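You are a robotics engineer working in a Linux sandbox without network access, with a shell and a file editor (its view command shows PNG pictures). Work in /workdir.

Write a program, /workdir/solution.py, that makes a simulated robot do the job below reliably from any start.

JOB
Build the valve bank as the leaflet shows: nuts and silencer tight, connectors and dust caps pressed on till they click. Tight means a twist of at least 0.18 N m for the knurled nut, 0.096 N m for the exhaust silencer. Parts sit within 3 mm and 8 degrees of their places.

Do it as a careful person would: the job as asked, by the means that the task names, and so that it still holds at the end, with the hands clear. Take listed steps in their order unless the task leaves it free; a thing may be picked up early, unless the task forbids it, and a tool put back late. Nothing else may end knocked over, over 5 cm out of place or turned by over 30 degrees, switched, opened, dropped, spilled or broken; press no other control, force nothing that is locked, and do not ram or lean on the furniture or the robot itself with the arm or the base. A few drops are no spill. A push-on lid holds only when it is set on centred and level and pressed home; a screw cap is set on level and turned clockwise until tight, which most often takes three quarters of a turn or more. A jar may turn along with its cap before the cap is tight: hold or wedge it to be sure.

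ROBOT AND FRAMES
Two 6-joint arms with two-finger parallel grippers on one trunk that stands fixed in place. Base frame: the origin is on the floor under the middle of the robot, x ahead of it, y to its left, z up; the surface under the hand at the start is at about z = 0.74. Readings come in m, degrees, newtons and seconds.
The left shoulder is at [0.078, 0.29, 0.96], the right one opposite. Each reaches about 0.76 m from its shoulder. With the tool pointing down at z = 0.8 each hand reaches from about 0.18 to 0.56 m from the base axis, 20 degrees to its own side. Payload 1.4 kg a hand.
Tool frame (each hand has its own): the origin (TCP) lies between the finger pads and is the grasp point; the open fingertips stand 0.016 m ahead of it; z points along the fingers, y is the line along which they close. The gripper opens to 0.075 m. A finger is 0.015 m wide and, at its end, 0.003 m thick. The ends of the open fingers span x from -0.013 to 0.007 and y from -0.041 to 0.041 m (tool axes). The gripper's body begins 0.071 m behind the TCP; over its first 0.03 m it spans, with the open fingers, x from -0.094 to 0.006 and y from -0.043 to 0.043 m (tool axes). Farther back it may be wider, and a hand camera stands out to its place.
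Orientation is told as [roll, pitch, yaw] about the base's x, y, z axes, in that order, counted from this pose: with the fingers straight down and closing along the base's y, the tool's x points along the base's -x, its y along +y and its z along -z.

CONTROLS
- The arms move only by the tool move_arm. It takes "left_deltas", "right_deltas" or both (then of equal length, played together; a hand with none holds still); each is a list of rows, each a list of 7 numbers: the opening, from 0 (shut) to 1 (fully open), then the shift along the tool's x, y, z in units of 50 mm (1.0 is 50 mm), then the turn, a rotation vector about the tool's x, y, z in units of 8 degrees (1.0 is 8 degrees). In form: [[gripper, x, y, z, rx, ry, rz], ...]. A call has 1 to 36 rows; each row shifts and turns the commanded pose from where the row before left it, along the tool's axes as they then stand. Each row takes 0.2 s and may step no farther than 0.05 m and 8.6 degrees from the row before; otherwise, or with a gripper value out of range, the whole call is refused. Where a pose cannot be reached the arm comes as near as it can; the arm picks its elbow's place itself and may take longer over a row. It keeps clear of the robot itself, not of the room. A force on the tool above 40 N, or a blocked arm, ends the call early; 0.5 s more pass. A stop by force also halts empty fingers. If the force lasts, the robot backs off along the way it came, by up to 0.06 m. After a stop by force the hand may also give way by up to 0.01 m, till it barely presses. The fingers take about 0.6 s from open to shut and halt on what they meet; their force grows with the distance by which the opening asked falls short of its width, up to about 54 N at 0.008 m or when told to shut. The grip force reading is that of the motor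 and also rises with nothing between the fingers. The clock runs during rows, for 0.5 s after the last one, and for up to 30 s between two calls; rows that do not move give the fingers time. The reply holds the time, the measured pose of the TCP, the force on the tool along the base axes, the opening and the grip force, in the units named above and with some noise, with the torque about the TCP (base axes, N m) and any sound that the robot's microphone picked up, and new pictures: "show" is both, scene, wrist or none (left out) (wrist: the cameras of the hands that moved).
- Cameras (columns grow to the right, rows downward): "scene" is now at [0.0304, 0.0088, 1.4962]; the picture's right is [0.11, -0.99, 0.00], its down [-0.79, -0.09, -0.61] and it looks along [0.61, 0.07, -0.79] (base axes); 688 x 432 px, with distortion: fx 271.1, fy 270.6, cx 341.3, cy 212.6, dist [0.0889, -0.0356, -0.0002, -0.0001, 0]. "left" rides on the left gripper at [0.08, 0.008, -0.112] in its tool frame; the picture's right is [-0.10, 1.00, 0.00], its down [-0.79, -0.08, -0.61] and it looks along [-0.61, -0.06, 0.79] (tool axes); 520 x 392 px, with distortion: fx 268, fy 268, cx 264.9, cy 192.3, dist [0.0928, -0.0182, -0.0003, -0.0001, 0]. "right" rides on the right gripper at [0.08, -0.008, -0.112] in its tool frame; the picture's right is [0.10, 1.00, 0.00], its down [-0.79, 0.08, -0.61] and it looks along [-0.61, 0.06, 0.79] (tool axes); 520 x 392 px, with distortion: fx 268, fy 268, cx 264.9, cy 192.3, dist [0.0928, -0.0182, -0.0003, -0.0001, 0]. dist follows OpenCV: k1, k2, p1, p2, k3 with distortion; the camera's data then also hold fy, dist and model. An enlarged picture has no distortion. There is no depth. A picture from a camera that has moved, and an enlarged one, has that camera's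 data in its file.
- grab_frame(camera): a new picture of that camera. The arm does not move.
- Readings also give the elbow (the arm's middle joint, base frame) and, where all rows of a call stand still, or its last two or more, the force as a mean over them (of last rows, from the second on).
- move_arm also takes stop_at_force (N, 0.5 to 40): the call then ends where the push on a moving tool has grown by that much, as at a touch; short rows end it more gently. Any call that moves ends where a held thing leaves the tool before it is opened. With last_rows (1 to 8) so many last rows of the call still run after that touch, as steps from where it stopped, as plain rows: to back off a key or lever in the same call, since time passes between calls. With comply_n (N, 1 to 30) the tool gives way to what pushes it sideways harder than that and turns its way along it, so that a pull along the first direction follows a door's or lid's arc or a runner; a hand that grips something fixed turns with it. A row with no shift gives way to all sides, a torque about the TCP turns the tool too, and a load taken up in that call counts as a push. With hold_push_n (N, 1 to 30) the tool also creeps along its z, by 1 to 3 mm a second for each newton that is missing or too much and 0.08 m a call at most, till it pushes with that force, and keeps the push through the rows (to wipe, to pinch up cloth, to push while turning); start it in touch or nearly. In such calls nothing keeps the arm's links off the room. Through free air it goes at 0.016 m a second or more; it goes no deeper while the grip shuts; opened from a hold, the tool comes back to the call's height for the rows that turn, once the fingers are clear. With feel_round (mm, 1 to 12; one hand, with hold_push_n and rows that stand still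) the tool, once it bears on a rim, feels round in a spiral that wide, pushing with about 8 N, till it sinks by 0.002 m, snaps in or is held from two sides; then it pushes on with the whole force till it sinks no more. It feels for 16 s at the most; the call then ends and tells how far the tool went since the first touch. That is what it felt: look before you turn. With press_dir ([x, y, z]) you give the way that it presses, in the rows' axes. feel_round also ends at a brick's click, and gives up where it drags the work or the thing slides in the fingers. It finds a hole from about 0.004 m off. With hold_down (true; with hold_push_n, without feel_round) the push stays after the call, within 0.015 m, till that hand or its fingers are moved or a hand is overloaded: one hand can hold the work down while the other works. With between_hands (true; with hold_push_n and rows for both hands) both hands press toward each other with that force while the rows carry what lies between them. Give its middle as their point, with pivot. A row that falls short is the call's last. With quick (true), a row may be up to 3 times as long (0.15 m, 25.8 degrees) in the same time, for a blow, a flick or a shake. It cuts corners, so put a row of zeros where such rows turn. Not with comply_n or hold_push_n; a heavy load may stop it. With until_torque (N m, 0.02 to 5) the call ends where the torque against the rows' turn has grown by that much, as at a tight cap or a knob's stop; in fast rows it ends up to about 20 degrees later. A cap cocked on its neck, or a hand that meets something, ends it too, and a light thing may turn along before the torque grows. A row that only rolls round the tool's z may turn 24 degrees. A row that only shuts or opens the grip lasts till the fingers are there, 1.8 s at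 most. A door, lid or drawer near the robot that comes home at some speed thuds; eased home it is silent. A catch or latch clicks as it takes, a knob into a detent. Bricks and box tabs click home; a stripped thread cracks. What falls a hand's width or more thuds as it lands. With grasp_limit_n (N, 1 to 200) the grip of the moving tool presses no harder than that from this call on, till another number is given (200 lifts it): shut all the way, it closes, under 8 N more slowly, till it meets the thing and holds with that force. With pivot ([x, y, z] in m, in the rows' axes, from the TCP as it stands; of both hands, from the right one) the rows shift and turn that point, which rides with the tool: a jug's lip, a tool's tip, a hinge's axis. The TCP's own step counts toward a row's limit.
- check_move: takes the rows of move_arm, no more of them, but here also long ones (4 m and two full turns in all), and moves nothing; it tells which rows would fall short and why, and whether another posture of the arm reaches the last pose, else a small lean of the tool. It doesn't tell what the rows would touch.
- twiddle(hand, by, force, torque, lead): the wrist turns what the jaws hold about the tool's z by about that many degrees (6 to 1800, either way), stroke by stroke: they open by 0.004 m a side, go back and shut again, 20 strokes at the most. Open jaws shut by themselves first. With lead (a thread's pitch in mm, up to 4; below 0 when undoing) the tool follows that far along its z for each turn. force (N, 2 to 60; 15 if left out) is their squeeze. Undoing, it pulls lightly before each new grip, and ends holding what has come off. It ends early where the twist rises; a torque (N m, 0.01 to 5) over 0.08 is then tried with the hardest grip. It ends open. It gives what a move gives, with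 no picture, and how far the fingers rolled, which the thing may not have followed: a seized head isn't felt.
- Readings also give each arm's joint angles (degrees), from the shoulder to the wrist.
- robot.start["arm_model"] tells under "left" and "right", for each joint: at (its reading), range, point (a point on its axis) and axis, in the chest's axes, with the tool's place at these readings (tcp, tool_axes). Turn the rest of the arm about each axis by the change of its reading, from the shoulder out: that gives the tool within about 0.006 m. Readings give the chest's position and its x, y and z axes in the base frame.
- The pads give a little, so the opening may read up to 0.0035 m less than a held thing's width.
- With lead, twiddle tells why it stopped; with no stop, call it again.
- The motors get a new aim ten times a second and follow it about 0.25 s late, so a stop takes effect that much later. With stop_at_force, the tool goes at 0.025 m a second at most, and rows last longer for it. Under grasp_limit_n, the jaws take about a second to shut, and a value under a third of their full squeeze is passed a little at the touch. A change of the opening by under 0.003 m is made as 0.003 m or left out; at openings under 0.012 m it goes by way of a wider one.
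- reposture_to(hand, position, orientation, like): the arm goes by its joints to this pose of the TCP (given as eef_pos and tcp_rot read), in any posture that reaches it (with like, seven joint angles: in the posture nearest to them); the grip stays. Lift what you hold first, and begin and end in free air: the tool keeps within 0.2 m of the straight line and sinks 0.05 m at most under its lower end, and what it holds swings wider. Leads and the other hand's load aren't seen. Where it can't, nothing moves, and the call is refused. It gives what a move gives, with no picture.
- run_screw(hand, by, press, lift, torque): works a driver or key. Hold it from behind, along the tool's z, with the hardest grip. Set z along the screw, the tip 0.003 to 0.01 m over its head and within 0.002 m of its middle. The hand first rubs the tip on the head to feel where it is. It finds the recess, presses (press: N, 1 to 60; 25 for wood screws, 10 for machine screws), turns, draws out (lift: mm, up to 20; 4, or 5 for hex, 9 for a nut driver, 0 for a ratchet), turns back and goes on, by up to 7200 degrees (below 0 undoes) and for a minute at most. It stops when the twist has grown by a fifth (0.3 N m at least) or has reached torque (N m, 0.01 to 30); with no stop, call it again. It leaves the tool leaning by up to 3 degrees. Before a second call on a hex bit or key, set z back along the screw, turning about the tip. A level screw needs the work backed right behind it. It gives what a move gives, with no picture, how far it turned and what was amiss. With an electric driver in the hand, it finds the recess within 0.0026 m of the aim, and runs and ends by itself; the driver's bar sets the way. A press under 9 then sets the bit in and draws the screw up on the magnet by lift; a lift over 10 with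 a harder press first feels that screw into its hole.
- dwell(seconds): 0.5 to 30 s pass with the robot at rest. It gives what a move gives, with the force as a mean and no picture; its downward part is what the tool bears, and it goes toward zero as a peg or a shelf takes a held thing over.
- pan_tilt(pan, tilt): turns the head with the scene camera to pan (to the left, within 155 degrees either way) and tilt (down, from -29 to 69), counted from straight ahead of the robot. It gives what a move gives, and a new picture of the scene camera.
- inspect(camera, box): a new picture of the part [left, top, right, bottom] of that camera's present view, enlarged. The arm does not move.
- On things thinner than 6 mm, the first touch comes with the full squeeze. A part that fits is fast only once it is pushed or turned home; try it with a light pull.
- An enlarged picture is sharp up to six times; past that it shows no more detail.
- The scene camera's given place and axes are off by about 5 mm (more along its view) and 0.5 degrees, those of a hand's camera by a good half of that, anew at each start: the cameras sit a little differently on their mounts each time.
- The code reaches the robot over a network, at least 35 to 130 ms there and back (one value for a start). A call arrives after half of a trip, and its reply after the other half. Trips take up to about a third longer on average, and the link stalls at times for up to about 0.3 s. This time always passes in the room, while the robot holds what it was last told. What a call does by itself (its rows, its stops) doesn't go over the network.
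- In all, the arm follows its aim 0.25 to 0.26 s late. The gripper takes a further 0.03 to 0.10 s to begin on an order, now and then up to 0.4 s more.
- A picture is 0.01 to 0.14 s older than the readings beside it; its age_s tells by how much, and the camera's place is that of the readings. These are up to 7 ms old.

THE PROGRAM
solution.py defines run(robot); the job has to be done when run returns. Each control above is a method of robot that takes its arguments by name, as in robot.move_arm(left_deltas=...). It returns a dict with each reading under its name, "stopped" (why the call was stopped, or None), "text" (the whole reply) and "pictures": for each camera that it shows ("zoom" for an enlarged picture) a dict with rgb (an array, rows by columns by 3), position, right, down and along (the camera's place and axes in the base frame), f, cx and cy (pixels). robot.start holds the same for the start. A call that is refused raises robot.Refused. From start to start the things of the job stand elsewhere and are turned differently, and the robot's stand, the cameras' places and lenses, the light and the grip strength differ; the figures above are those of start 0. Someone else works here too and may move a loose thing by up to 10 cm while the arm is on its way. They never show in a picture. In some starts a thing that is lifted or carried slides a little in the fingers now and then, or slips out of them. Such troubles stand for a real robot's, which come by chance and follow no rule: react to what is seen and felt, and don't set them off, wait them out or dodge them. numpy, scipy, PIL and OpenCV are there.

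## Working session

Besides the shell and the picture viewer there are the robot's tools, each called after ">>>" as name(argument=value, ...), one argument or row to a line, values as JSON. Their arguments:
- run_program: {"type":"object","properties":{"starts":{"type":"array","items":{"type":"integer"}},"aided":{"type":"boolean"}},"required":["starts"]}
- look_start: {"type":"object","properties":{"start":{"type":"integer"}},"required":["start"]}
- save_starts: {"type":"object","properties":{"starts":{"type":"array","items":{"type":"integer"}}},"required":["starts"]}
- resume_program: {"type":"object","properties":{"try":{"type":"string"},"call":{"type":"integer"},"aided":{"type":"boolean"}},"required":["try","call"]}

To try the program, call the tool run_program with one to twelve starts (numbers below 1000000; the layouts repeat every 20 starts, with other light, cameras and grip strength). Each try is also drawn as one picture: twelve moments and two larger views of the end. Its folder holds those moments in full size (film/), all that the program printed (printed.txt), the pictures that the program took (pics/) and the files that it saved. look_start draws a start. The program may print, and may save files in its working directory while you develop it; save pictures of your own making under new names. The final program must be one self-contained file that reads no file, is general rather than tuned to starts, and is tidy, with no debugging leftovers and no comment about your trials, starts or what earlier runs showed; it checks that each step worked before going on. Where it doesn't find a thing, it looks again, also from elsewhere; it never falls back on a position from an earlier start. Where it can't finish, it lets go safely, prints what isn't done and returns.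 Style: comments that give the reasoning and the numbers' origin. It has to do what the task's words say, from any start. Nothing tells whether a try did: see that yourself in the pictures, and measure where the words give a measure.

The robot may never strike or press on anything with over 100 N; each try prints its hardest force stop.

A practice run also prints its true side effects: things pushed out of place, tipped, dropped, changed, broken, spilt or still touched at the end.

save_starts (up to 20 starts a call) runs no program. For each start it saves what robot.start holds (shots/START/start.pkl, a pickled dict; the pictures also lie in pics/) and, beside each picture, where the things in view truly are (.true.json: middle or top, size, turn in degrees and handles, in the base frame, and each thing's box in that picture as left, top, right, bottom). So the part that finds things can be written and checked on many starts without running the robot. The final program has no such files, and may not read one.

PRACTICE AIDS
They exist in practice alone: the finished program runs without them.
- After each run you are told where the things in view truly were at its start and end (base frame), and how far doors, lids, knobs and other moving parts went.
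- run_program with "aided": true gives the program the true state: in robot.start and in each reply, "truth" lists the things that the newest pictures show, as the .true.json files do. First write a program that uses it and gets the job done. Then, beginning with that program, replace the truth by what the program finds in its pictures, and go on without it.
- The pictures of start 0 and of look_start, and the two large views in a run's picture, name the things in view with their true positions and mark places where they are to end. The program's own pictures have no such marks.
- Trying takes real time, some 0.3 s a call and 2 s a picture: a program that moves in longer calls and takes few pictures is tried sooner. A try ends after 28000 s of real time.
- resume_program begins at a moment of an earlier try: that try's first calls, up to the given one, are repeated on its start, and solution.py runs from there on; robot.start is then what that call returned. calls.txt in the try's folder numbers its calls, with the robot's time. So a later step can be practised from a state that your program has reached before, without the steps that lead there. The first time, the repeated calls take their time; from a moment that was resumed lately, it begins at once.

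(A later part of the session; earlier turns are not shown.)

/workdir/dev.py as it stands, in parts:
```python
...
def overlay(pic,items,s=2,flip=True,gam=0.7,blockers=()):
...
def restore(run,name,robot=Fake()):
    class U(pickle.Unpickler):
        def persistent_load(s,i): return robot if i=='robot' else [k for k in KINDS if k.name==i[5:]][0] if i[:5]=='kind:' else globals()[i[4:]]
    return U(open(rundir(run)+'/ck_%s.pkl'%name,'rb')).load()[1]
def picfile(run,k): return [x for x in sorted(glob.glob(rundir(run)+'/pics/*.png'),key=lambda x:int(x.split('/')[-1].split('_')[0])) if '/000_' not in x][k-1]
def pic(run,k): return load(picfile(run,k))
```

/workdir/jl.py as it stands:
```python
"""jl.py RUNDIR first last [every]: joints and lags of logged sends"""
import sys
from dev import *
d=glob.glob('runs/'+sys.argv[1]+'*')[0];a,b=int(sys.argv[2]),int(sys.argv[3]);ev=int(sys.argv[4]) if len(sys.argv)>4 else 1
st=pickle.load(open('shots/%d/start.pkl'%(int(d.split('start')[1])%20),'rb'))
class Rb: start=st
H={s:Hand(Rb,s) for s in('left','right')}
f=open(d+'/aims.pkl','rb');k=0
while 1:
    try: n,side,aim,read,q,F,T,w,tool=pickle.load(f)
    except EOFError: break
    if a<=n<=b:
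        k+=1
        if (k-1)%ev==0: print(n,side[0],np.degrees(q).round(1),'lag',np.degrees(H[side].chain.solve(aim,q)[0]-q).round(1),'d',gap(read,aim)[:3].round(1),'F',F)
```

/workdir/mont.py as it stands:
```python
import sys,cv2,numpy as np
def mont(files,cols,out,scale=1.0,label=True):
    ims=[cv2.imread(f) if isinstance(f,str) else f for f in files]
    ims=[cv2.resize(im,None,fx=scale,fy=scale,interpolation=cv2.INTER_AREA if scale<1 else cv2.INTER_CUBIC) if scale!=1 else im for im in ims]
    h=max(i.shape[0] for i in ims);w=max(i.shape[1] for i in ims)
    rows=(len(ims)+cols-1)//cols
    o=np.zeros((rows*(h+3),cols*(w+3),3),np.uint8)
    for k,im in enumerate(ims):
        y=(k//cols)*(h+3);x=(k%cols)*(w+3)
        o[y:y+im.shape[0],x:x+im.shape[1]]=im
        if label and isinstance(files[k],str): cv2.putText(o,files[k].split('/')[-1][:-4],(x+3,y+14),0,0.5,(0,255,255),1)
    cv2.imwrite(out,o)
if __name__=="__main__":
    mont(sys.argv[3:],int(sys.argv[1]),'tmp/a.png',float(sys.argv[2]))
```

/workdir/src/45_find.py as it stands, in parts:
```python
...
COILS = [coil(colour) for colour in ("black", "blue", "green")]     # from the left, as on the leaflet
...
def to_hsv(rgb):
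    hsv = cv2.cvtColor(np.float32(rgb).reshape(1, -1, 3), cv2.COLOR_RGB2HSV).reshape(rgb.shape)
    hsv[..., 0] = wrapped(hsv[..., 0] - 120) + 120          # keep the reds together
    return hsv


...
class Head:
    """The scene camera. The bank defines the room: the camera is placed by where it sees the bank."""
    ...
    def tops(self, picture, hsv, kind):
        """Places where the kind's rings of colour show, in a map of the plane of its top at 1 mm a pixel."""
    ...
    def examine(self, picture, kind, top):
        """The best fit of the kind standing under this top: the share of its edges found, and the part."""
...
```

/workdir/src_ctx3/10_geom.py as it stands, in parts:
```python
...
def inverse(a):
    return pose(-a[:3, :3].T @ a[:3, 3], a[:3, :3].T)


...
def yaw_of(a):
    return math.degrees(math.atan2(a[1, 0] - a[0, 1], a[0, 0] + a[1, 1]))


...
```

```bash
cd /workdir
for s in 105 106 107 108; do echo "--- $s"; grep -n -B7 -A3 "MISHAP" runs/022_start$s/log.txt | grep -v renew | cut -c1-200 | head -48; done
```

```text
--- 105
9-  board p15 0.58 1394 [ 2.06 -0.08  1.88  0.31 -0.19  0.02]
11-  part p16 0.84 449 [-0.47 -3.21 -0.13 -0.17  0.05 10.02]
12-  part p17 0.9 451 [ 0.21  0.22 -0.04 -0.16  0.07 -0.32]
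13-  settle [-0.68  0.03 -0.56]
14-  load p18 0.97 312 [0.12 0.23 1.92 0.07 0.39 0.28] w 17.3
15-   [32] stopped in row 4 (right hand): the held thing left the tool; the commanded pose is now the measured one
16:MISHAP [32] silencer stopped in row 4 (right hand): the held thing left the tool; the commanded pose is now the measured one
18-  bank p19 True 0.75 1149 [0.5  0.37 0.93 0.04 0.14 0.06]
19-  fitted p20 silencer 0.21 450 [-10.3  -14.43   3.92] slide 16.3 lean 9.0 yaw -7.0
20-survey p26 [507.54  -8.83 778.  ] 18 seal ring [482. 214.] 0; seal ring [407. 336.] -0; seal ring [445. 275.] 0; blue coil [509. 315.] 32; green coil [547. 253.] 32; nut [ 503. -310.] -0; nut [ 545
21:MISHAP [46] silencer no silencer is found that can be taken to its seat
22-survey p32 [507.54  -8.83 778.  ] 18 seal ring [482. 214.] 0; seal ring [407. 336.] -0; seal ring [445. 275.] 0; blue coil [509. 315.] 32; green coil [547. 253.] 32; nut [ 524. -379.] -0; nut [ 503
23:MISHAP [52] silencer no silencer is found that can be taken to its seat
24-survey p38 [507.54  -8.83 778.  ] 18 seal ring [482. 214.] 0; seal ring [407. 336.] 0; seal ring [445. 275.] -0; blue coil [509. 315.] 32; green coil [547. 253.] 32; nut [ 545. -447.] -0; nut [ 524
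25:MISHAP [58] silencer no silencer is found that can be taken to its seat
26-survey p44 [507.54  -8.83 778.  ] 18 seal ring [482. 214.] 0; seal ring [445. 275.] 0; seal ring [407. 336.] -0; blue coil [509. 315.] 32; green coil [547. 253.] 32; nut [ 524. -379.] 0; nut [ 503.
27:MISHAP [64] silencer no silencer is found that can be taken to its seat
28-survey p50 [507.54  -8.83 778.  ] 18 seal ring [482. 214.] 0; seal ring [445. 275.] 0; seal ring [407. 336.] -0; blue coil [509. 315.] 32; green coil [547. 253.] 32; nut [ 545. -447.] 0; dust cap [
29:MISHAP [70] silencer no silencer is found that can be taken to its seat
30-==== left dust cap [70] 52.8
31-survey p56 [507.54  -8.83 778.  ] 18 seal ring [482. 214.] 0; seal ring [445. 275.] -0; seal ring [407. 336.] 0; blue coil [509. 315.] 32; green coil [547. 253.] 32; nut [ 503. -310.] -0; nut [ 545
32-choose 8.4 right [ 446. -327.] tilt 25 yaw 0
--- 106
63-  settle [ 0.35 -0.41 -0.73]
64-     -40 [-0.43  0.32 -0.25] raw 0.12 twist 0.05 [ 1.2 -0.7 -0.2] w 17.3
66-  bank p30 True 0.68 605 [ 0.07 -0.13  0.2  -0.06 -0.04  0.01]
67-  fitted p31 silencer 0.95 457 [-0.33  0.03  1.4 ] slide -0.8 lean 0.7 yaw -39.5
68-  settle [ 0.39 -0.79 -1.63]
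69-   [128] stopped in row 14 (right hand): the held thing left the tool; the commanded pose is now the measured one
70:MISHAP [128] silencer stopped in row 14 (right hand): the held thing left the tool; the commanded pose is now the measured one
72-  bank p32 True 0.74 1092 [-0.18 -0.77 -0.08  0.1   0.03  0.08]
73-  fitted p33 silencer 0.94 449 [ 0.12 -0.05  0.48] slide -0.7 lean 0.4 yaw 119.4
--
108-    press 13 [0.01 3.25 0.57] [ 0.   0.5 11.6] True w 16.9
109-  bank p48 True 0.88 1024 [ 0.99 -0.59  0.17 -0.   -0.05 -0.01]
110-  fitted p49 left dust cap 0.94 400 [ 0.01 -0.06  0.06] slide -0.5 lean 0.1 yaw 0.3
111-==== middle dust cap [193] 298.3
112-choose 6.7 right [ 431. -351.] tilt 15 yaw -10
114-  part p50 0.26 401 False
115:MISHAP [196] middle dust cap the dust cap is not where it was
117-survey p56 [486.31 -14.71 778.  ] 17 seal ring [396. 319.] -0; seal ring [378. 250.] -0; seal ring [414. 389.] 0; blue coil [469. 301.] -14; nut [ 473. -435.] -0; nut [ 489. -365.] 0; nut [ 506. -
118-choose 6.9 right [ 448. -281.] tilt 15 yaw -0
--
561-  bank p185 True 0.71 1438 [-0.89 -0.14  0.13  0.01  0.05  0.03]
562-  fitted p186 middle nut 0.88 451 [0.39 0.03 6.85] slide 1.1 lean 0.3 yaw -40.2
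563-  settle [0.87 0.55 1.29]
564-     -50 [ 6.08  2.88 10.25] raw -0.08 twist -0.07 [-11.5  -8.1   1.8] w 24.5
565-  settle [ 0.41 -0.06  0.95]
566-   [847] stops so far: 1 | stopped in row 20 (right hand): the arm was blocked; the commanded pose is now the measured one
567:MISHAP [847] middle nut stopped in row 20 (right hand): the arm was blocked; the commanded pose is now the measured one
568-   [848] stops so far: 1
569-   [849] stops so far: 1
570-   [850] stops so far: 1
--- 107
69-  settle [ 0.19 -0.88 -1.17]
70-     -40 [-2.04  1.18 -0.05] raw 0.09 twist 0.04 [-2.9 -1.9  0.9] w 19.5
72-  bank p32 True 0.67 577 [-0.02 -0.11  0.03 -0.01 -0.05  0.  ]
73-  fitted p33 silencer 0.94 436 [-0.4   0.05  1.32] slide -0.5 lean 0.3 yaw -60.0
74-  settle [-0.55 -0.23  1.  ]
75-   [135] stopped in row 13 (right hand): the held thing left the tool; the commanded pose is now the measured one
76:MISHAP [135] silencer stopped in row 13 (right hand): the held thing left the tool; the commanded pose is now the measured one
78-  bank p34 True 0.83 1154 [ 0.23 -0.6  -0.05  0.06 -0.01 -0.01]
79-  fitted p35 silencer 0.93 449 [ 0.   -0.06  0.25] slide -0.6 lean 0.2 yaw -0.3
--
235-choose 9.8 left [430. 193.] tilt 35 yaw -20
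237-  part p91 0.93 465 [-0.28  0.1  -0.09  0.01  0.06 -0.  ]
238-  part p92 0.94 457 [ 0.06  0.07  0.11  0.02  0.04 -0.  ]
239-  settle [ 0.    0.68 -0.47]
240-  load p93 0.92 338 [-0.32 -0.53  0.1   0.09 -0.13 -0.  ] w 26.5
241-   [364] stopped in row 5 (left hand): the held thing left the tool; the commanded pose is now the measured one
242:MISHAP [364] right spacer stopped in row 5 (left hand): the held thing left the tool; the commanded pose is now the measured one
244-  bank p94 True 0.81 763 [-0.34  0.42 -0.23  0.01 -0.07 -0.04]
245-  fitted p95 right spacer 0.51 352 [ 2.12 10.66 66.59] slide -2.3 lean 25.6 yaw -0.0
--
269-    z41.9 push 0.0 [ 0.35 -0.02 44.62] [ 1.07 -0.84] [0.5 0.  0.8]
270-    z29.9 push 0.0 [ 0.08 -0.74 32.14] [ 1.   -0.84] [ 2.5 -1.6 -0.3]
271-    z17.9 push 0.0 [ 0.4  -0.43 20.93] [ 0.99 -0.69] [ 0.7 -0.1  0.6]
272-    z10.0 push 0.0 [ 0.1  -0.2  13.13] [ 0.91 -0.61] [ 0.3 -0.5  0.5]
273-  bank p108 True 0.76 1367 [ 0.34  0.23  0.06  0.08 -0.03  0.04]
274-  fitted p109 right spacer 0.92 293 [ 0.02  0.35 -0.06] slide -0.7 lean 0.1 yaw -0.2
275-==== left coil [413] 576.1
276:MISHAP [413] left coil no black coil is found that can be taken to its seat
278-survey p115 [491.42  -0.21 778.  ] 10 seal ring [472. 277.] 0; seal ring [456. 346.] 0; seal ring [488. 207.] 0; nut [ 530. -429.] -0; nut [ 501. -364.] -0; nut [ 472. -298.] 0; connector [ 585. -
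279:MISHAP [425] left coil no black coil is found that can be taken to its seat
280-survey p121 [491.42  -0.21 778.  ] 11 seal ring [488. 207.] 0; seal ring [472. 277.] 0; seal ring [456. 347.] 0; nut [ 530. -429.] 0; nut [ 501. -364.] -0; nut [ 472. -298.] -0; connector [ 585. -
281:MISHAP [431] left coil no black coil is found that can be taken to its seat
282-survey p127 [491.42  -0.21 778.  ] 11 seal ring [488. 207.] -0; seal ring [472. 276.] 0; seal ring [456. 347.] 0; nut [ 530. -429.] -0; nut [ 501. -364.] -0; nut [ 472. -298.] 0; connector [ 585. 
283:MISHAP [437] left coil no black coil is found that can be taken to its seat
284-survey p133 [491.42  -0.21 778.  ] 12 seal ring [472. 277.] 0; seal ring [488. 207.] 0; seal ring [456. 347.] 0; nut [ 530. -429.] 0; nut [ 501. -364.] -0; nut [ 472. -298.] -0; connector [ 585. -
285-choose 7.8 left [530. 363.] tilt 15 yaw 13
--- 108
795-  settle [-1.    0.2  -1.04]
796-     50 [ 3.52  2.96 -0.71] raw 0.27 twist 0.21 [-4.4 -3.2  0.4] w 24.3
797-     48 [ 3.74  3.04 -0.96] raw 0.34 twist 0.29 [-9.3 -3.9  0.4] w 24.3
798-     45 [ 4.56  3.84 -0.5 ] raw 0.12 twist 0.07 [-0.6 -0.1  0.2] w 23.9
799-     37 [ 6.54  4.68 -1.13] raw 0.27 twist 0.22 [-8.3 -4.3  0.3] w 23.2
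800-     34 [ 7.47  4.37 -0.73] raw 0.15 twist 0.10 [-4.3 -1.3  0.2] w 23.2
801-   [1210] stopped in row 3 (right hand): the held thing left the tool; the commanded pose is now the measured one
802:MISHAP [1210] right nut stopped in row 3 (right hand): the held thing left the tool; the commanded pose is now the measured one
804-  bank p223 True 0.64 3056 [ 0.3  -0.08  0.04  0.09 -0.01  0.05]
805-  fitted p224 right nut 0.83 442 [ 0.27 -0.4   0.09] slide -0.1 lean 0.2 yaw 30.0
```

```bash
cd /workdir && grep "^survey" runs/022_start107/log.txt | sed 's/seal ring[^;]*;//g; s/ nut[^;]*;//g; s/ dust[^;]*;//g; s/ connector[^;]*;//g' | cut -c1-250; awk '/==== middle nut/,/MISHAP/' runs/022_start106/log.txt | grep -v "^    z\|renew" | cut -c1-150 | tail -22; python3 jl.py 022_start106 836 847; cat > t31.py <<'E'
from dev import *
job=restore('022_start107','mishap425');h=job.head
ims=[]
for k in (110,113,116,122):
  p=pic('022_start107',k);hsv=to_hsv(p.smooth/h.white)
  for kind in COILS:
    for top in h.tops(p,hsv,kind):
        r,part=h.examine(p,kind,top);print(k,kind.name,top,round(r,2),yaw_of(part.at))
  ims.append(cv2.imread(picfile('022_start107',k)))
print(h.white)
cv2.imwrite('tmp/a.png',np.hstack(ims[:2]))
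E
python3 t31.py
```

```text
survey p8 [491.42  -0.21 778.  ] 17    spacer [430. 193.] -0; spacer [414. 263.] 0; silencer [ 622. -309.] -5; spacer [398. 333.] 0; blue coil [546. 292.] 11;
survey p43 [491.42  -0.21 778.  ] 17    spacer [414. 263.] 0; spacer [430. 193.] 0; spacer [398. 333.] -0; green coil [562. 224.] 13; blue coil [546. 293.] 11;
survey p101 [491.42  -0.21 778.  ] 12    spacer [422. 192.] 0; green coil [562. 223.] 13; blue coil [546. 292.] 11;
survey p115 [491.42  -0.21 778.  ] 10    blue coil [546. 292.] 11;
survey p121 [491.42  -0.21 778.  ] 11    green coil [562. 224.] 13; blue coil [546. 293.] 11;
survey p127 [491.42  -0.21 778.  ] 11    green coil [562. 224.] 13; blue coil [546. 293.] 11;
survey p133 [491.42  -0.21 778.  ] 12    green coil [562. 223.] 13; black coil [530. 363.] 13; blue coil [546. 293.] 11;
==== middle nut [809] 1117.3
choose 7.2 right [ 489. -365.] tilt 15 yaw -10
  part p179 0.86 446 [ 0.99 -1.73  0.14 -0.07  0.09 -0.  ]
  part p180 0.89 453 [-0.   -0.04 -0.02 -0.08  0.   -0.  ]
  settle [ 0.22 -0.42 -0.26]
  load p181 0.96 338 [-0.43  0.44  0.83 -0.25 -0.09  0.01] w 25.1
  bank p182 True 0.68 2380 [-0.89 -0.9   0.49 -0.02  0.1   0.1 ]
  bank p183 True 0.68 2373 [ 0.1  -0.03  0.12  0.    0.01 -0.02]
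  load p184 0.93 338 [-0.05 -0.02  0.05  0.05  0.02 -0.  ] w 25.1
  stroke 15 90 -50
     -41 [3.41 1.76 7.87] raw 0.06 twist 0.00 [7.7 5.8 3.6] w 25.1
  bank p185 True 0.71 1438 [-0.89 -0.14  0.13  0.01  0.05  0.03]
  fitted p186 middle nut 0.88 451 [0.39 0.03 6.85] slide 1.1 lean 0.3 yaw -40.2
  settle [0.87 0.55 1.29]
     -50 [ 6.08  2.88 10.25] raw -0.08 twist -0.07 [-11.5  -8.1   1.8] w 24.5
  settle [ 0.41 -0.06  0.95]
   [847] stops so far: 1 | stopped in row 20 (right hand): the arm was blocked; the commanded pose is now the measured one
MISHAP [847] middle nut stopped in row 20 (right hand): the arm was blocked; the commanded pose is now the measured one
837 r [ 34.6  59.3  40.1  67.1  77.2 -54.9] lag [ 0.  -0.3  0.2  0.2 -0.3 -0.1] d [-1.2 -0.1  1.3] F [-4.7 -2.6 -1.1]
838 r [ 34.9  63.6  31.2  77.5 104.6  84.1] lag [ 0.   1.8 -1.4  2.7 -0.2  0.5] d [ -7.9  -4.4 -10.8] F [-11.5  -8.1   1.8]
839 r [ 34.9  63.   32.9  76.7 104.6  84.1] lag [-0.   0.6 -1.8  0.8 -0.   0.1] d [2.  0.9 2.6] F [-9.6 -7.5 -0.6]
840 r [ 34.9  62.9  32.7  76.8 104.7  84.1] lag [-0.   0.8 -1.6  0.8 -0.1  0.1] d [1.2 0.7 0.4] F [-4.7 -3.9 -1.2]
841 r [ 34.5  59.2  39.8  67.3  77.2 -54.8] lag [ 0.  -0.1  0.7 -0.2 -0.2 -0.2] d [-1.4 -0.4 -2.8] F [6.2 4.7 1.3]
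842 r [ 34.6  59.3  41.5  66.6  77.1 -55. ] lag [-0.1 -0.2 -0.6  0.3 -0.2 -0.3] d [1.5 0.5 4.4] F [4.6 2.9 0.4]
843 r [ 34.5  59.2  39.2  67.9  77.1 -55.1] lag [-0.1 -0.2  1.  -0.6 -0.3 -0.2] d [-0.5 -0.4 -2.5] F [-2.1 -1.4 -0.5]
844 r [ 34.5  59.5  40.8  66.9  76.9 -55.1] lag [-0.1 -0.6  0.3 -0.2 -0.2 -0.2] d [1.1 0.2 4.1] F [ 1.5  1.3 -0.3]
845 r [ 34.6  58.8  41.2  66.5  77.  -55. ] lag [-0.1 -0.2 -0.4  0.2 -0.2 -0.3] d [ 1.2 -0.2  3.2] F [9.2 6.6 0.1]
846 r [ 34.5  58.8  40.2  67.2  76.7 -55.1] lag [-0.1 -0.1  0.7 -0.4  0.1 -0.2] d [ 0.1 -1.4 -2.3] F [3.5 1.8 1.7]
847 r [ 34.8  63.9  30.9  77.5 104.9  78.9] lag [ 0.1  2.  -3.3  4.2 -0.3  5.3] d [-5.9 -1.3 -3.9] F [-7.4 -6.8 -2.8]
110 black coil [528.88 363.14 790.  ] 0.0 13.14194676471268
110 blue coil [544.88 293.14 790.  ] 0.0 13.405721644373541
113 black coil [528.63 363.22 790.  ] 0.47 11.2179691471344
113 blue coil [545.63 293.22 790.  ] 0.54 10.546130988017202
113 green coil [561.63 223.22 790.  ] 0.51 11.892003580299043
116 black coil [528.88 363.14 790.  ] 0.0 13.067065534440333
116 blue coil [544.88 293.14 790.  ] 0.0 12.887329149144005
122 black coil [528.88 363.14 790.  ] 0.0 13.116644905211654
122 blue coil [544.88 293.14 790.  ] 0.0 12.827693568228405
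[143.26 154.28 156.59]
```

View /workdir/tmp/a.png

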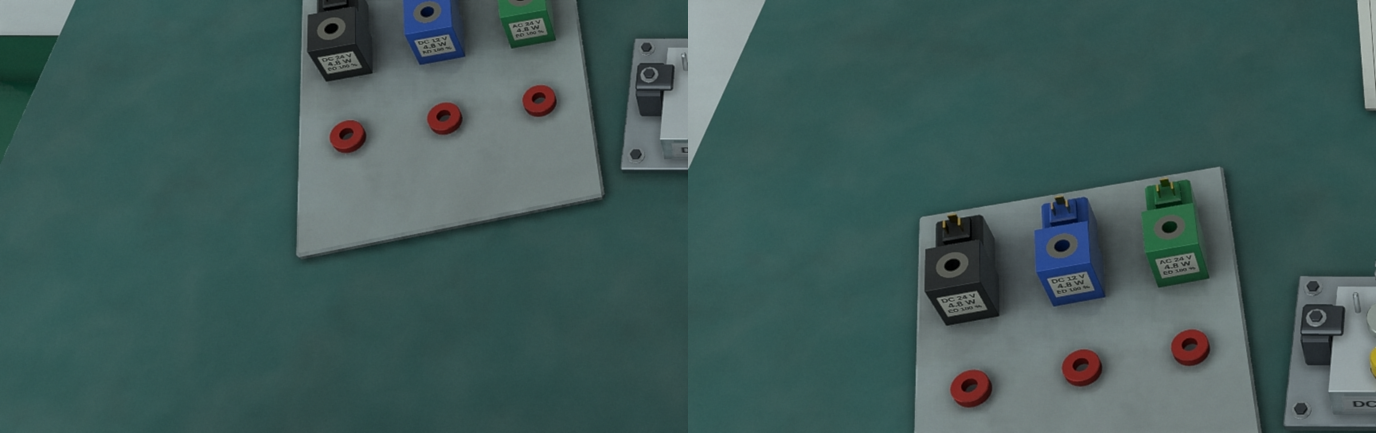

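```bash
cd /workdir
cat > t31.py <<'E'
from dev import *
job=restore('022_start107','mishap425');h=job.head
p=pic('022_start107',113);hsv=to_hsv(p.smooth/h.white);items=[]
for kind in COILS:
    for top in h.tops(p,hsv,kind):
        r,part=h.examine(p,kind,top);items.append((kind.rough,inverse(h.camera)@part.at))
a=overlay(p,items,3,flip=False)[500:1050,600:1600]
b=cv2.resize(cv2.imread(picfile('022_start105',26)),None,fx=1.45,fy=1.45)[:550,:998]
cv2.imwrite('tmp/a.png',np.vstack([a[:,:998],b]))
E
python3 t31.py
```

```text
(no output)
```

View /workdir/tmp/a.png

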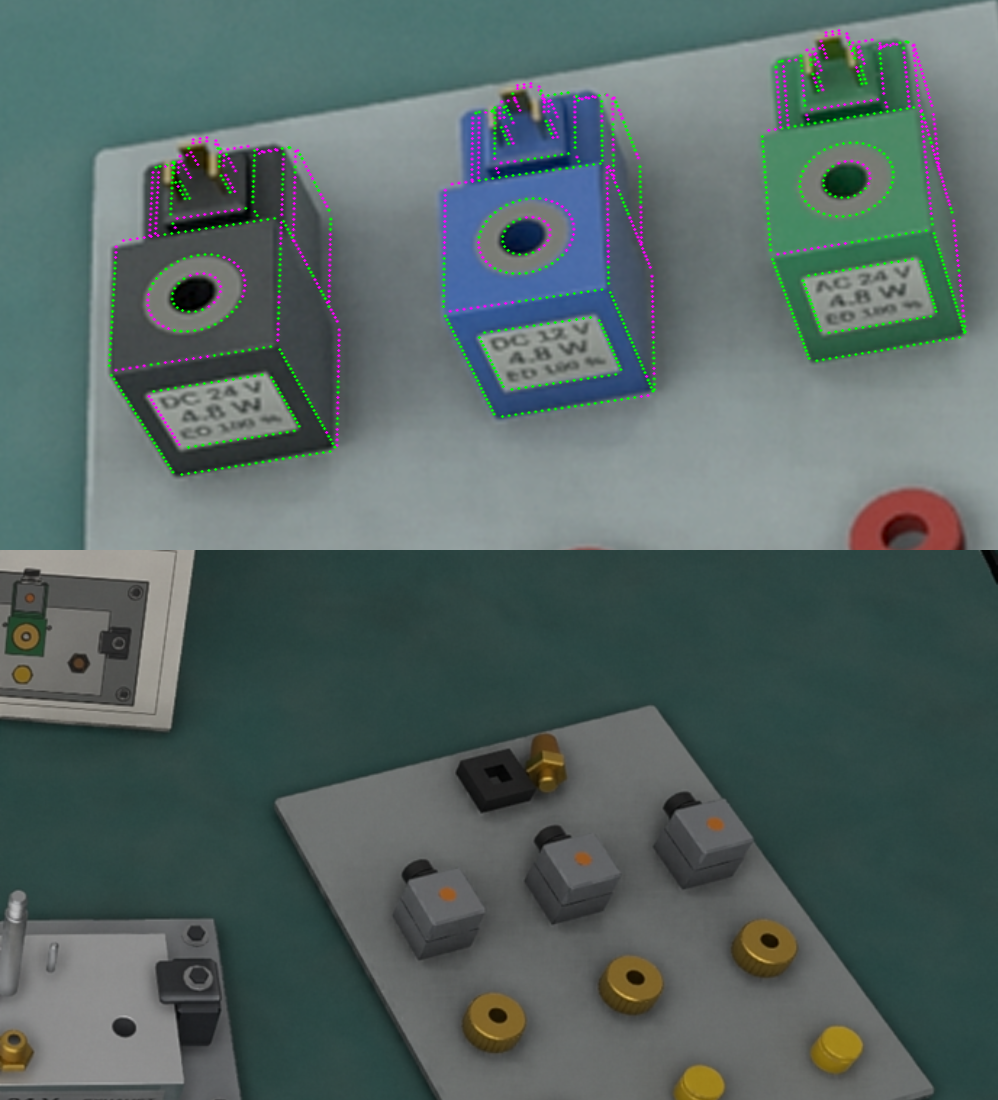

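```bash
cd /workdir; wc -l src/*; cat build.py
```

```text
   11 src/00_head.py
   80 src/10_geom.py
  127 src/20_shape.py
   97 src/30_models.py
  217 src/40_fit.py
  172 src/45_find.py
  337 src/50_hand.py
   75 src/55_plan.py
  535 src/60_job.py
 1651 total
"""build.py -> final solution (lines ending in #D dropped); build.py dbg.py exp.py -> development build"""
import sys,glob
s=''.join(open(f).read().rstrip()+'\n\n\n' for f in sorted(glob.glob('/workdir/src/*.py'))).rstrip()+'\n'
if len(sys.argv)==1: s=''.join(l for l in s.splitlines(True) if not l.rstrip().endswith('#D'))
for f in sys.argv[1:]: s+='\n\n'+open(f).read()
open('/workdir/solution.py','w').write(s)
compile(s,'solution.py','exec')
```

```bash
cd /workdir; cat src/00_head.py src/10_geom.py src/20_shape.py src/30_models.py
```

```text
"""Builds the valve bank."""

import functools
import math

import cv2
import numpy as np
from scipy.spatial import ConvexHull
from scipy.spatial.transform import Rotation


# ---------------------------------------------------------------- poses
# Lengths are millimetres throughout; a pose is a 4 x 4 matrix.

UP = np.array([0.0, 0.0, 1.0])
TOOL_DOWN = np.diag([-1.0, 1.0, -1.0])      # tool axes at roll = pitch = yaw = 0


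def unit(v):
    return v / np.linalg.norm(v, axis=-1, keepdims=True)


def turn(vector):
    """Rotation matrix of a rotation vector in radians."""
    return cv2.Rodrigues(np.asarray(vector, float))[0]


def turn_vector(rot):
    return Rotation.from_matrix(rot).as_rotvec()


def yawed(degrees):
    return turn(math.radians(degrees) * UP)


def pose(position=(0, 0, 0), rot=None):
    out = np.eye(4)
    out[:3, 3] = position
    if rot is not None:
        out[:3, :3] = rot
    return out


def inverse(a):
    return pose(-a[:3, :3].T @ a[:3, 3], a[:3, :3].T)


def carry(a, points):
    """Points of the frame a, told in a's parent frame."""
    return np.asarray(points, float) @ a[:3, :3].T + a[:3, 3]


def nudged(a, step, about=None):
    """The pose shifted by step[:3] and turned by step[3:] about a point (its origin by default)."""
    about = a[:3, 3] if about is None else np.asarray(about, float)
    rot = turn(step[3:])
    return pose(about + rot @ (a[:3, 3] - about) + step[:3], rot @ a[:3, :3])


def raised(a, height):
    return pose(a[:3, 3] + height * UP, a[:3, :3])


def spun(a, degrees):
    """The pose turned about its own z."""
    return a @ pose(rot=yawed(degrees))


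def gap(a, b):
    """The step that takes pose a to pose b."""
    return np.r_[b[:3, 3] - a[:3, 3], turn_vector(b[:3, :3] @ a[:3, :3].T)]


def tidy_rot(rot):
    u, _, v = np.linalg.svd(rot)
    return u @ v


def yaw_of(a):
    return math.degrees(math.atan2(a[1, 0] - a[0, 1], a[0, 0] + a[1, 1]))


def lean_of(a):
    """Degrees between the pose's z and the vertical."""
    return math.degrees(math.acos(np.clip(a[2, 2], -1, 1)))


def wrapped(degrees, period=360.0):
    return (degrees + period / 2) % period - period / 2


# ---------------------------------------------------------------- shapes

class Shape:
    """A rigid thing as a camera sees it: points on its edges, and convex solids that hide them."""

    def __init__(self, step=1.0):
        self.step = step                    # spacing of the edge points
        self.points = np.zeros((0, 3))
        self.tangents = np.zeros((0, 3))
        self.cones = []                     # x, y, r0, z0, r1, z1: their outline depends on the view
        self.solids = []                    # (planes, centre, radius)

    def _edge(self, points, tangents):
        self.points = np.vstack([self.points, points])
        self.tangents = np.vstack([self.tangents, tangents])

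    def line(self, a, b):
        a, b = np.array(a, float), np.array(b, float)
        count = int(np.linalg.norm(b - a) / self.step - 0.63)      # keep off the corners
        if count > 0:
            share = (np.arange(count) + 1.0) / (count + 1)
            self._edge(a + share[:, None] * (b - a), np.tile(unit(b - a), (count, 1)))
        return self

    def loop(self, corners):
        for a, b in zip(corners, np.roll(corners, -1, axis=0)):
            self.line(a, b)
        return self

    def circle(self, r, z, x=0.0, y=0.0):
        angle = np.linspace(0, 2 * np.pi, max(12, int(2 * np.pi * r / self.step + 0.37)), endpoint=False)
        c, s = np.cos(angle), np.sin(angle)
        self._edge(np.c_[x + r * c, y + r * s, z + 0 * c], np.c_[-s, c, 0 * c])
        return self

    def solid(self, corners):
        """The convex hull of the corners hides what lies behind it."""
        corners = np.array(corners, float)
        planes = np.unique(ConvexHull(corners).equations.round(5), axis=0)
        centre = (corners.min(axis=0) + corners.max(axis=0)) / 2
        self.solids.append((planes, centre, np.linalg.norm(corners - centre, axis=1).max()))
        return self

    def prism(self, sides, levels, x=0.0, y=0.0, foot=True):
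        """Upright prism. sides: (direction in degrees, distance); levels: (z, inset), for chamfers."""
        angle, reach = np.array(sides, float).T
        normals = np.c_[np.cos(np.radians(angle)), np.sin(np.radians(angle))]
        pairs = np.stack([normals, np.roll(normals, -1, axis=0)], axis=1)
        loops = []
        for z, inset in levels:
            corners = np.linalg.solve(pairs, np.c_[reach, np.roll(reach, -1)][..., None] - inset)[..., 0]
            loops.append(np.c_[corners + (x, y), np.full(len(corners), z)])
        for corners in loops[0 if foot else 1:]:
            self.loop(corners)
        for lower, upper in zip(loops, loops[1:]):
            for a, b in zip(lower, upper):
                self.line(a, b)
        return self.solid(np.vstack(loops))

    def box(self, x0, x1, y0, y1, z0, z1, chamfer=0.0, foot=True):
        levels = [(z0, 0), (z1 - chamfer, 0), (z1, chamfer)] if chamfer else [(z0, 0), (z1, 0)]
        return self.prism([(0, x1), (90, y1), (180, -x0), (270, -y0)], levels, foot=foot)

    def lathe(self, profile, x=0.0, y=0.0, foot=True):
        """Upright turned body with a convex profile of (r, z), from the bottom up."""
        for r, z in profile[0 if foot else 1:]:
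            self.circle(r, z, x, y)
        self.cones += [(x, y, *a, *b) for a, b in zip(profile, profile[1:]) if b[1] - a[1] > 2]
        angle = np.radians(np.arange(0, 360, 18))
        return self.solid([(x + r * math.cos(a), y + r * math.sin(a), z) for r, z in profile for a in angle])

    def add(self, other, at):
        """Take in another shape; its turned bodies keep their outline only if it stands upright."""
        self._edge(carry(at, other.points), other.tangents @ at[:3, :3].T)
        if at[2, 2] > 0.999:
            for x, y, r0, z0, r1, z1 in other.cones:
                x, y, z = carry(at, (x, y, 0))
                self.cones.append((x, y, r0, z0 + z, r1, z1 + z))
        for planes, centre, radius in other.solids:
            normals = planes[:, :3] @ at[:3, :3].T
            self.solids.append((np.c_[normals, planes[:, 3] - normals @ at[:3, 3]], carry(at, centre), radius))
        return self

    def edges(self, eye):
        """All edge points and their tangents for an eye at this place, hidden or not."""
        points, tangents = [self.points], [self.tangents]
        for x, y, r0, z0, r1, z1 in self.cones:
            radius_at_eye = r0 + (r1 - r0) * (eye[2] - z0) / (z1 - z0)
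            spread = math.acos(np.clip(radius_at_eye / max(math.hypot(eye[0] - x, eye[1] - y), 1e-6), -1, 1))
            count = max(1, int((z1 - z0) / self.step - 0.63))
            share = (np.arange(count)[:, None] + 1.0) / (count + 1)
            for angle in math.atan2(eye[1] - y, eye[0] - x) + np.array([spread, -spread]):
                a, b = (np.array([x + r * math.cos(angle), y + r * math.sin(angle), z]) for r, z in ((r0, z0), (r1, z1)))
                points.append(a + share * (b - a))
                tangents.append(np.tile(unit(b - a), (count, 1)))
        return np.vstack(points), np.vstack(tangents)

    def hides(self, points, eye, grow=-0.12):
        """Which points lie behind a solid. Solids are shrunk a little, so as not to hide their own edges."""
        hidden = np.zeros(len(points), bool)
        rays = unit(eye - points)
        for planes, centre, radius in self.solids:
            along = ((centre - points) * rays).sum(axis=1)
            miss = ((centre - points) ** 2).sum(axis=1) - along ** 2
            near = np.flatnonzero(~hidden & (miss < (radius + abs(grow)) ** 2) & (along > -radius))
            if len(near):
                outside = points[near] @ planes[:, :3].T + planes[:, 3] - grow
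                rate = rays[near] @ planes[:, :3].T
                cross = -outside / np.where(np.abs(rate) < 1e-9, 1e-9, rate)
                enter = np.where(rate <= -1e-9, cross, 0).max(axis=1)
                leave = np.where(rate > -1e-9, cross, np.inf).min(axis=1)
                hidden[near] = (leave > np.maximum(enter, 0)) & (enter < np.linalg.norm(eye - points[near], axis=1))
        return hidden

    def distance(self, points):
        """About how near the nearest of the points comes to a solid."""
        return min((points @ planes[:, :3].T + planes[:, 3]).max(axis=1).min(initial=np.inf) for planes, _, _ in self.solids)


def hexagon(across_flats, start=0):
    return [(start + 60 * k, across_flats / 2) for k in range(6)]


def square(side):
    return [(90 * k, side / 2) for k in range(4)]


# ---------------------------------------------------------------- the things
# Sizes were measured by fitting these shapes to close pictures from several sides.
# The bank's frame: origin on the block's top at the middle tube, x away from its label, y left.

TABLE_Z = 744.0
MAT_Z = 748.0
BLOCK_Z = 778.0
STATIONS = (72.0, 0.0, -72.0)       # y of the three tubes, from the left
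TUBE_TOP = 71.0
NIPPLE_X, NIPPLE_TOP = -37.0, 14.0
EXHAUST = (-22.2, -123.9)
PLUG_X, PLUG_Z = 37.0, 30.0         # where a connector sits, in its coil's frame


def bank_shape(step):
    s = Shape(step)
    s.box(-60.25, 59.65, -179.4, 139.35, -34, -30.8, foot=False)
    # The block's edges are bevelled: in front its lower rim shows, at the back its upper one.
    s.loop(np.array([(-52.05, -148, -0.3), (-52.05, 108, -0.3), (29.6, 108, 0), (29.6, -148, 0)]))
    s.solid([(x, y, z) for y in (-148, 108) for x, z in ((-52.05, -0.3), (29.6, 0), (-52.05, -31), (29.6, -31))])
    s.circle(5.3, 0, *EXHAUST)
    for y in STATIONS:
        s.lathe([(4.96, 0), (4.96, 58.1)], 0, y)
        s.lathe([(4.05, 58.7), (4.05, 69.8), (2.9, 70.9)], 0, y, foot=False)
        for side in (1, -1):
            s.lathe([(2, 0), (2, 19)], 10, y + side * 20.8, foot=False)
        s.prism(hexagon(17), [(0.85, 0), (3.9, 0), (4.85, 0.95)], NIPPLE_X, y)
        s.lathe([(5.95, 4.85), (5.95, 12.9), (4.95, 13.9)], NIPPLE_X, y, foot=False).circle(2.85, 13.9, NIPPLE_X, y)
    for side in (1, -1):            # the clamps only hide things
        s.solid([(x, -20 + side * y, z) for x in (-15, 15) for y in (120, 151) for z in (-0.5, 10)])
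        s.solid([(x, -20 + side * y, z) for x in (-15, 15) for y in (127, 151) for z in (-31, 0)])
    return s


def washer_shape(step, radius, height, bore):
    profile = [(radius - 0.55, 0), (radius, 0.55), (radius, height - 0.62), (radius - 0.62, height)]
    return Shape(step).lathe(profile).circle(bore, height)


def cap_shape(step):
    return Shape(step).lathe([(8.45, 0), (9, 0.55), (9, 13.3), (8.28, 14)]).circle(9, 9.9).circle(9, 11.15)


def coil_shape(step):
    s = Shape(step).box(-18.1, 17.8, -18, 18, 0, 42).circle(5.25, 42).circle(10.5, 42)
    s.loop(np.array([(-18.2, y, z) for y, z in ((13.2, 10.1), (13.2, 32.55), (-13.2, 32.55), (-13.2, 10.1))]))
    s.box(16, 49.8, -16.1, 16.1, 1.8, 30, 2.05)
    s.box(27.9, 46.1, -9.1, 9.1, 30, 34.8, foot=False)
    for y in (5, -5):
        s.box(32, 38, y - 0.5, y + 0.5, 34.8, 44, foot=False)
    return s.box(41.5, 42.5, -3, 3, 34.8, 44, foot=False)


def connector_shape(step):
    s = Shape(step).prism(square(28), [(0, 0), (15, 0)])
    s.prism([(45 * k, 18.95 if k % 2 else 14) for k in range(8)], [(16.2, 0), (28.85, 0)])
    top = np.array([(x, y, 30.05) for x, y in ((12.8, 12.8), (-12.8, 12.8), (-12.8, -12.8), (12.8, -12.8))])
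    s.loop(top).solid(np.vstack([top, top * (1, 1, 0.5)])).circle(3.95, 30.4)
    gland = Shape(step).lathe([(7.5, 14), (7.5, 26)], foot=False)
    return s.add(gland, pose((0, 0, 17), turn((0, math.pi / 2, 0))))


def silencer_shape(step):
    """The origin is at the underside of the hexagon, two of whose flats face along y; the stub is left out."""
    s = Shape(step).prism(hexagon(18.25, 30), [(0, 1), (1, 0), (8, 0), (9, 1)])
    return s.lathe([(7.97, 10), (6.2, 27.05), (5.2, 28.05)])


FINGERTIP = np.array([5.5, 0.0, 16.0])      # the fingers' farthest corner, in the tool's frame
FULL_OPENING = 75.0


def finger_outline():
    """The outline of the fully open fingers, as the hand's camera sees it."""
    s = Shape(1.0)
    for side in (1, -1):
        for path in ([(7, 0, 13.7), (7, 2.8, 13.7)],
                     [(7, 2.2, 13.7), (7, 7.0, -12.9), (7, 22.6, -50.2)],
                     [(-6.85, 0, 12.75), (-17.45, 0, 0.75), (-38.6, 0, -32.2)]):
            path = (np.array(path) + (0, FULL_OPENING / 2, 0)) * (1, side, 1)
            for a, b in zip(path, path[1:]):
                s.line(a, b)
    return s


@functools.lru_cache(maxsize=None)
def gripper_solids(opening, with_camera=False):
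    s = Shape().solid([(x, y, z) for x in (-94, 7) for y in (-75, 75) for z in (-60, -100)])
    if with_camera:
        s.solid([(x, y, z) for x in (0, 105) for y in (-32, 32) for z in (-95, -140)])
    sections = [(16, 5.5, 4, 2.3), (12.8, 7, -7, 2.6), (0.75, 7, -17.5, 4.8), (-13, 7, -27, 7.1), (-62, 7, -60, 31)]
    for side in (1, -1):
        for part in (sections[:4], sections[3:]):
            s.solid([(x, side * (opening / 2 + y), z) for z, front, back, thick in part for x in (front, back) for y in (0, thick)])
    return s
```

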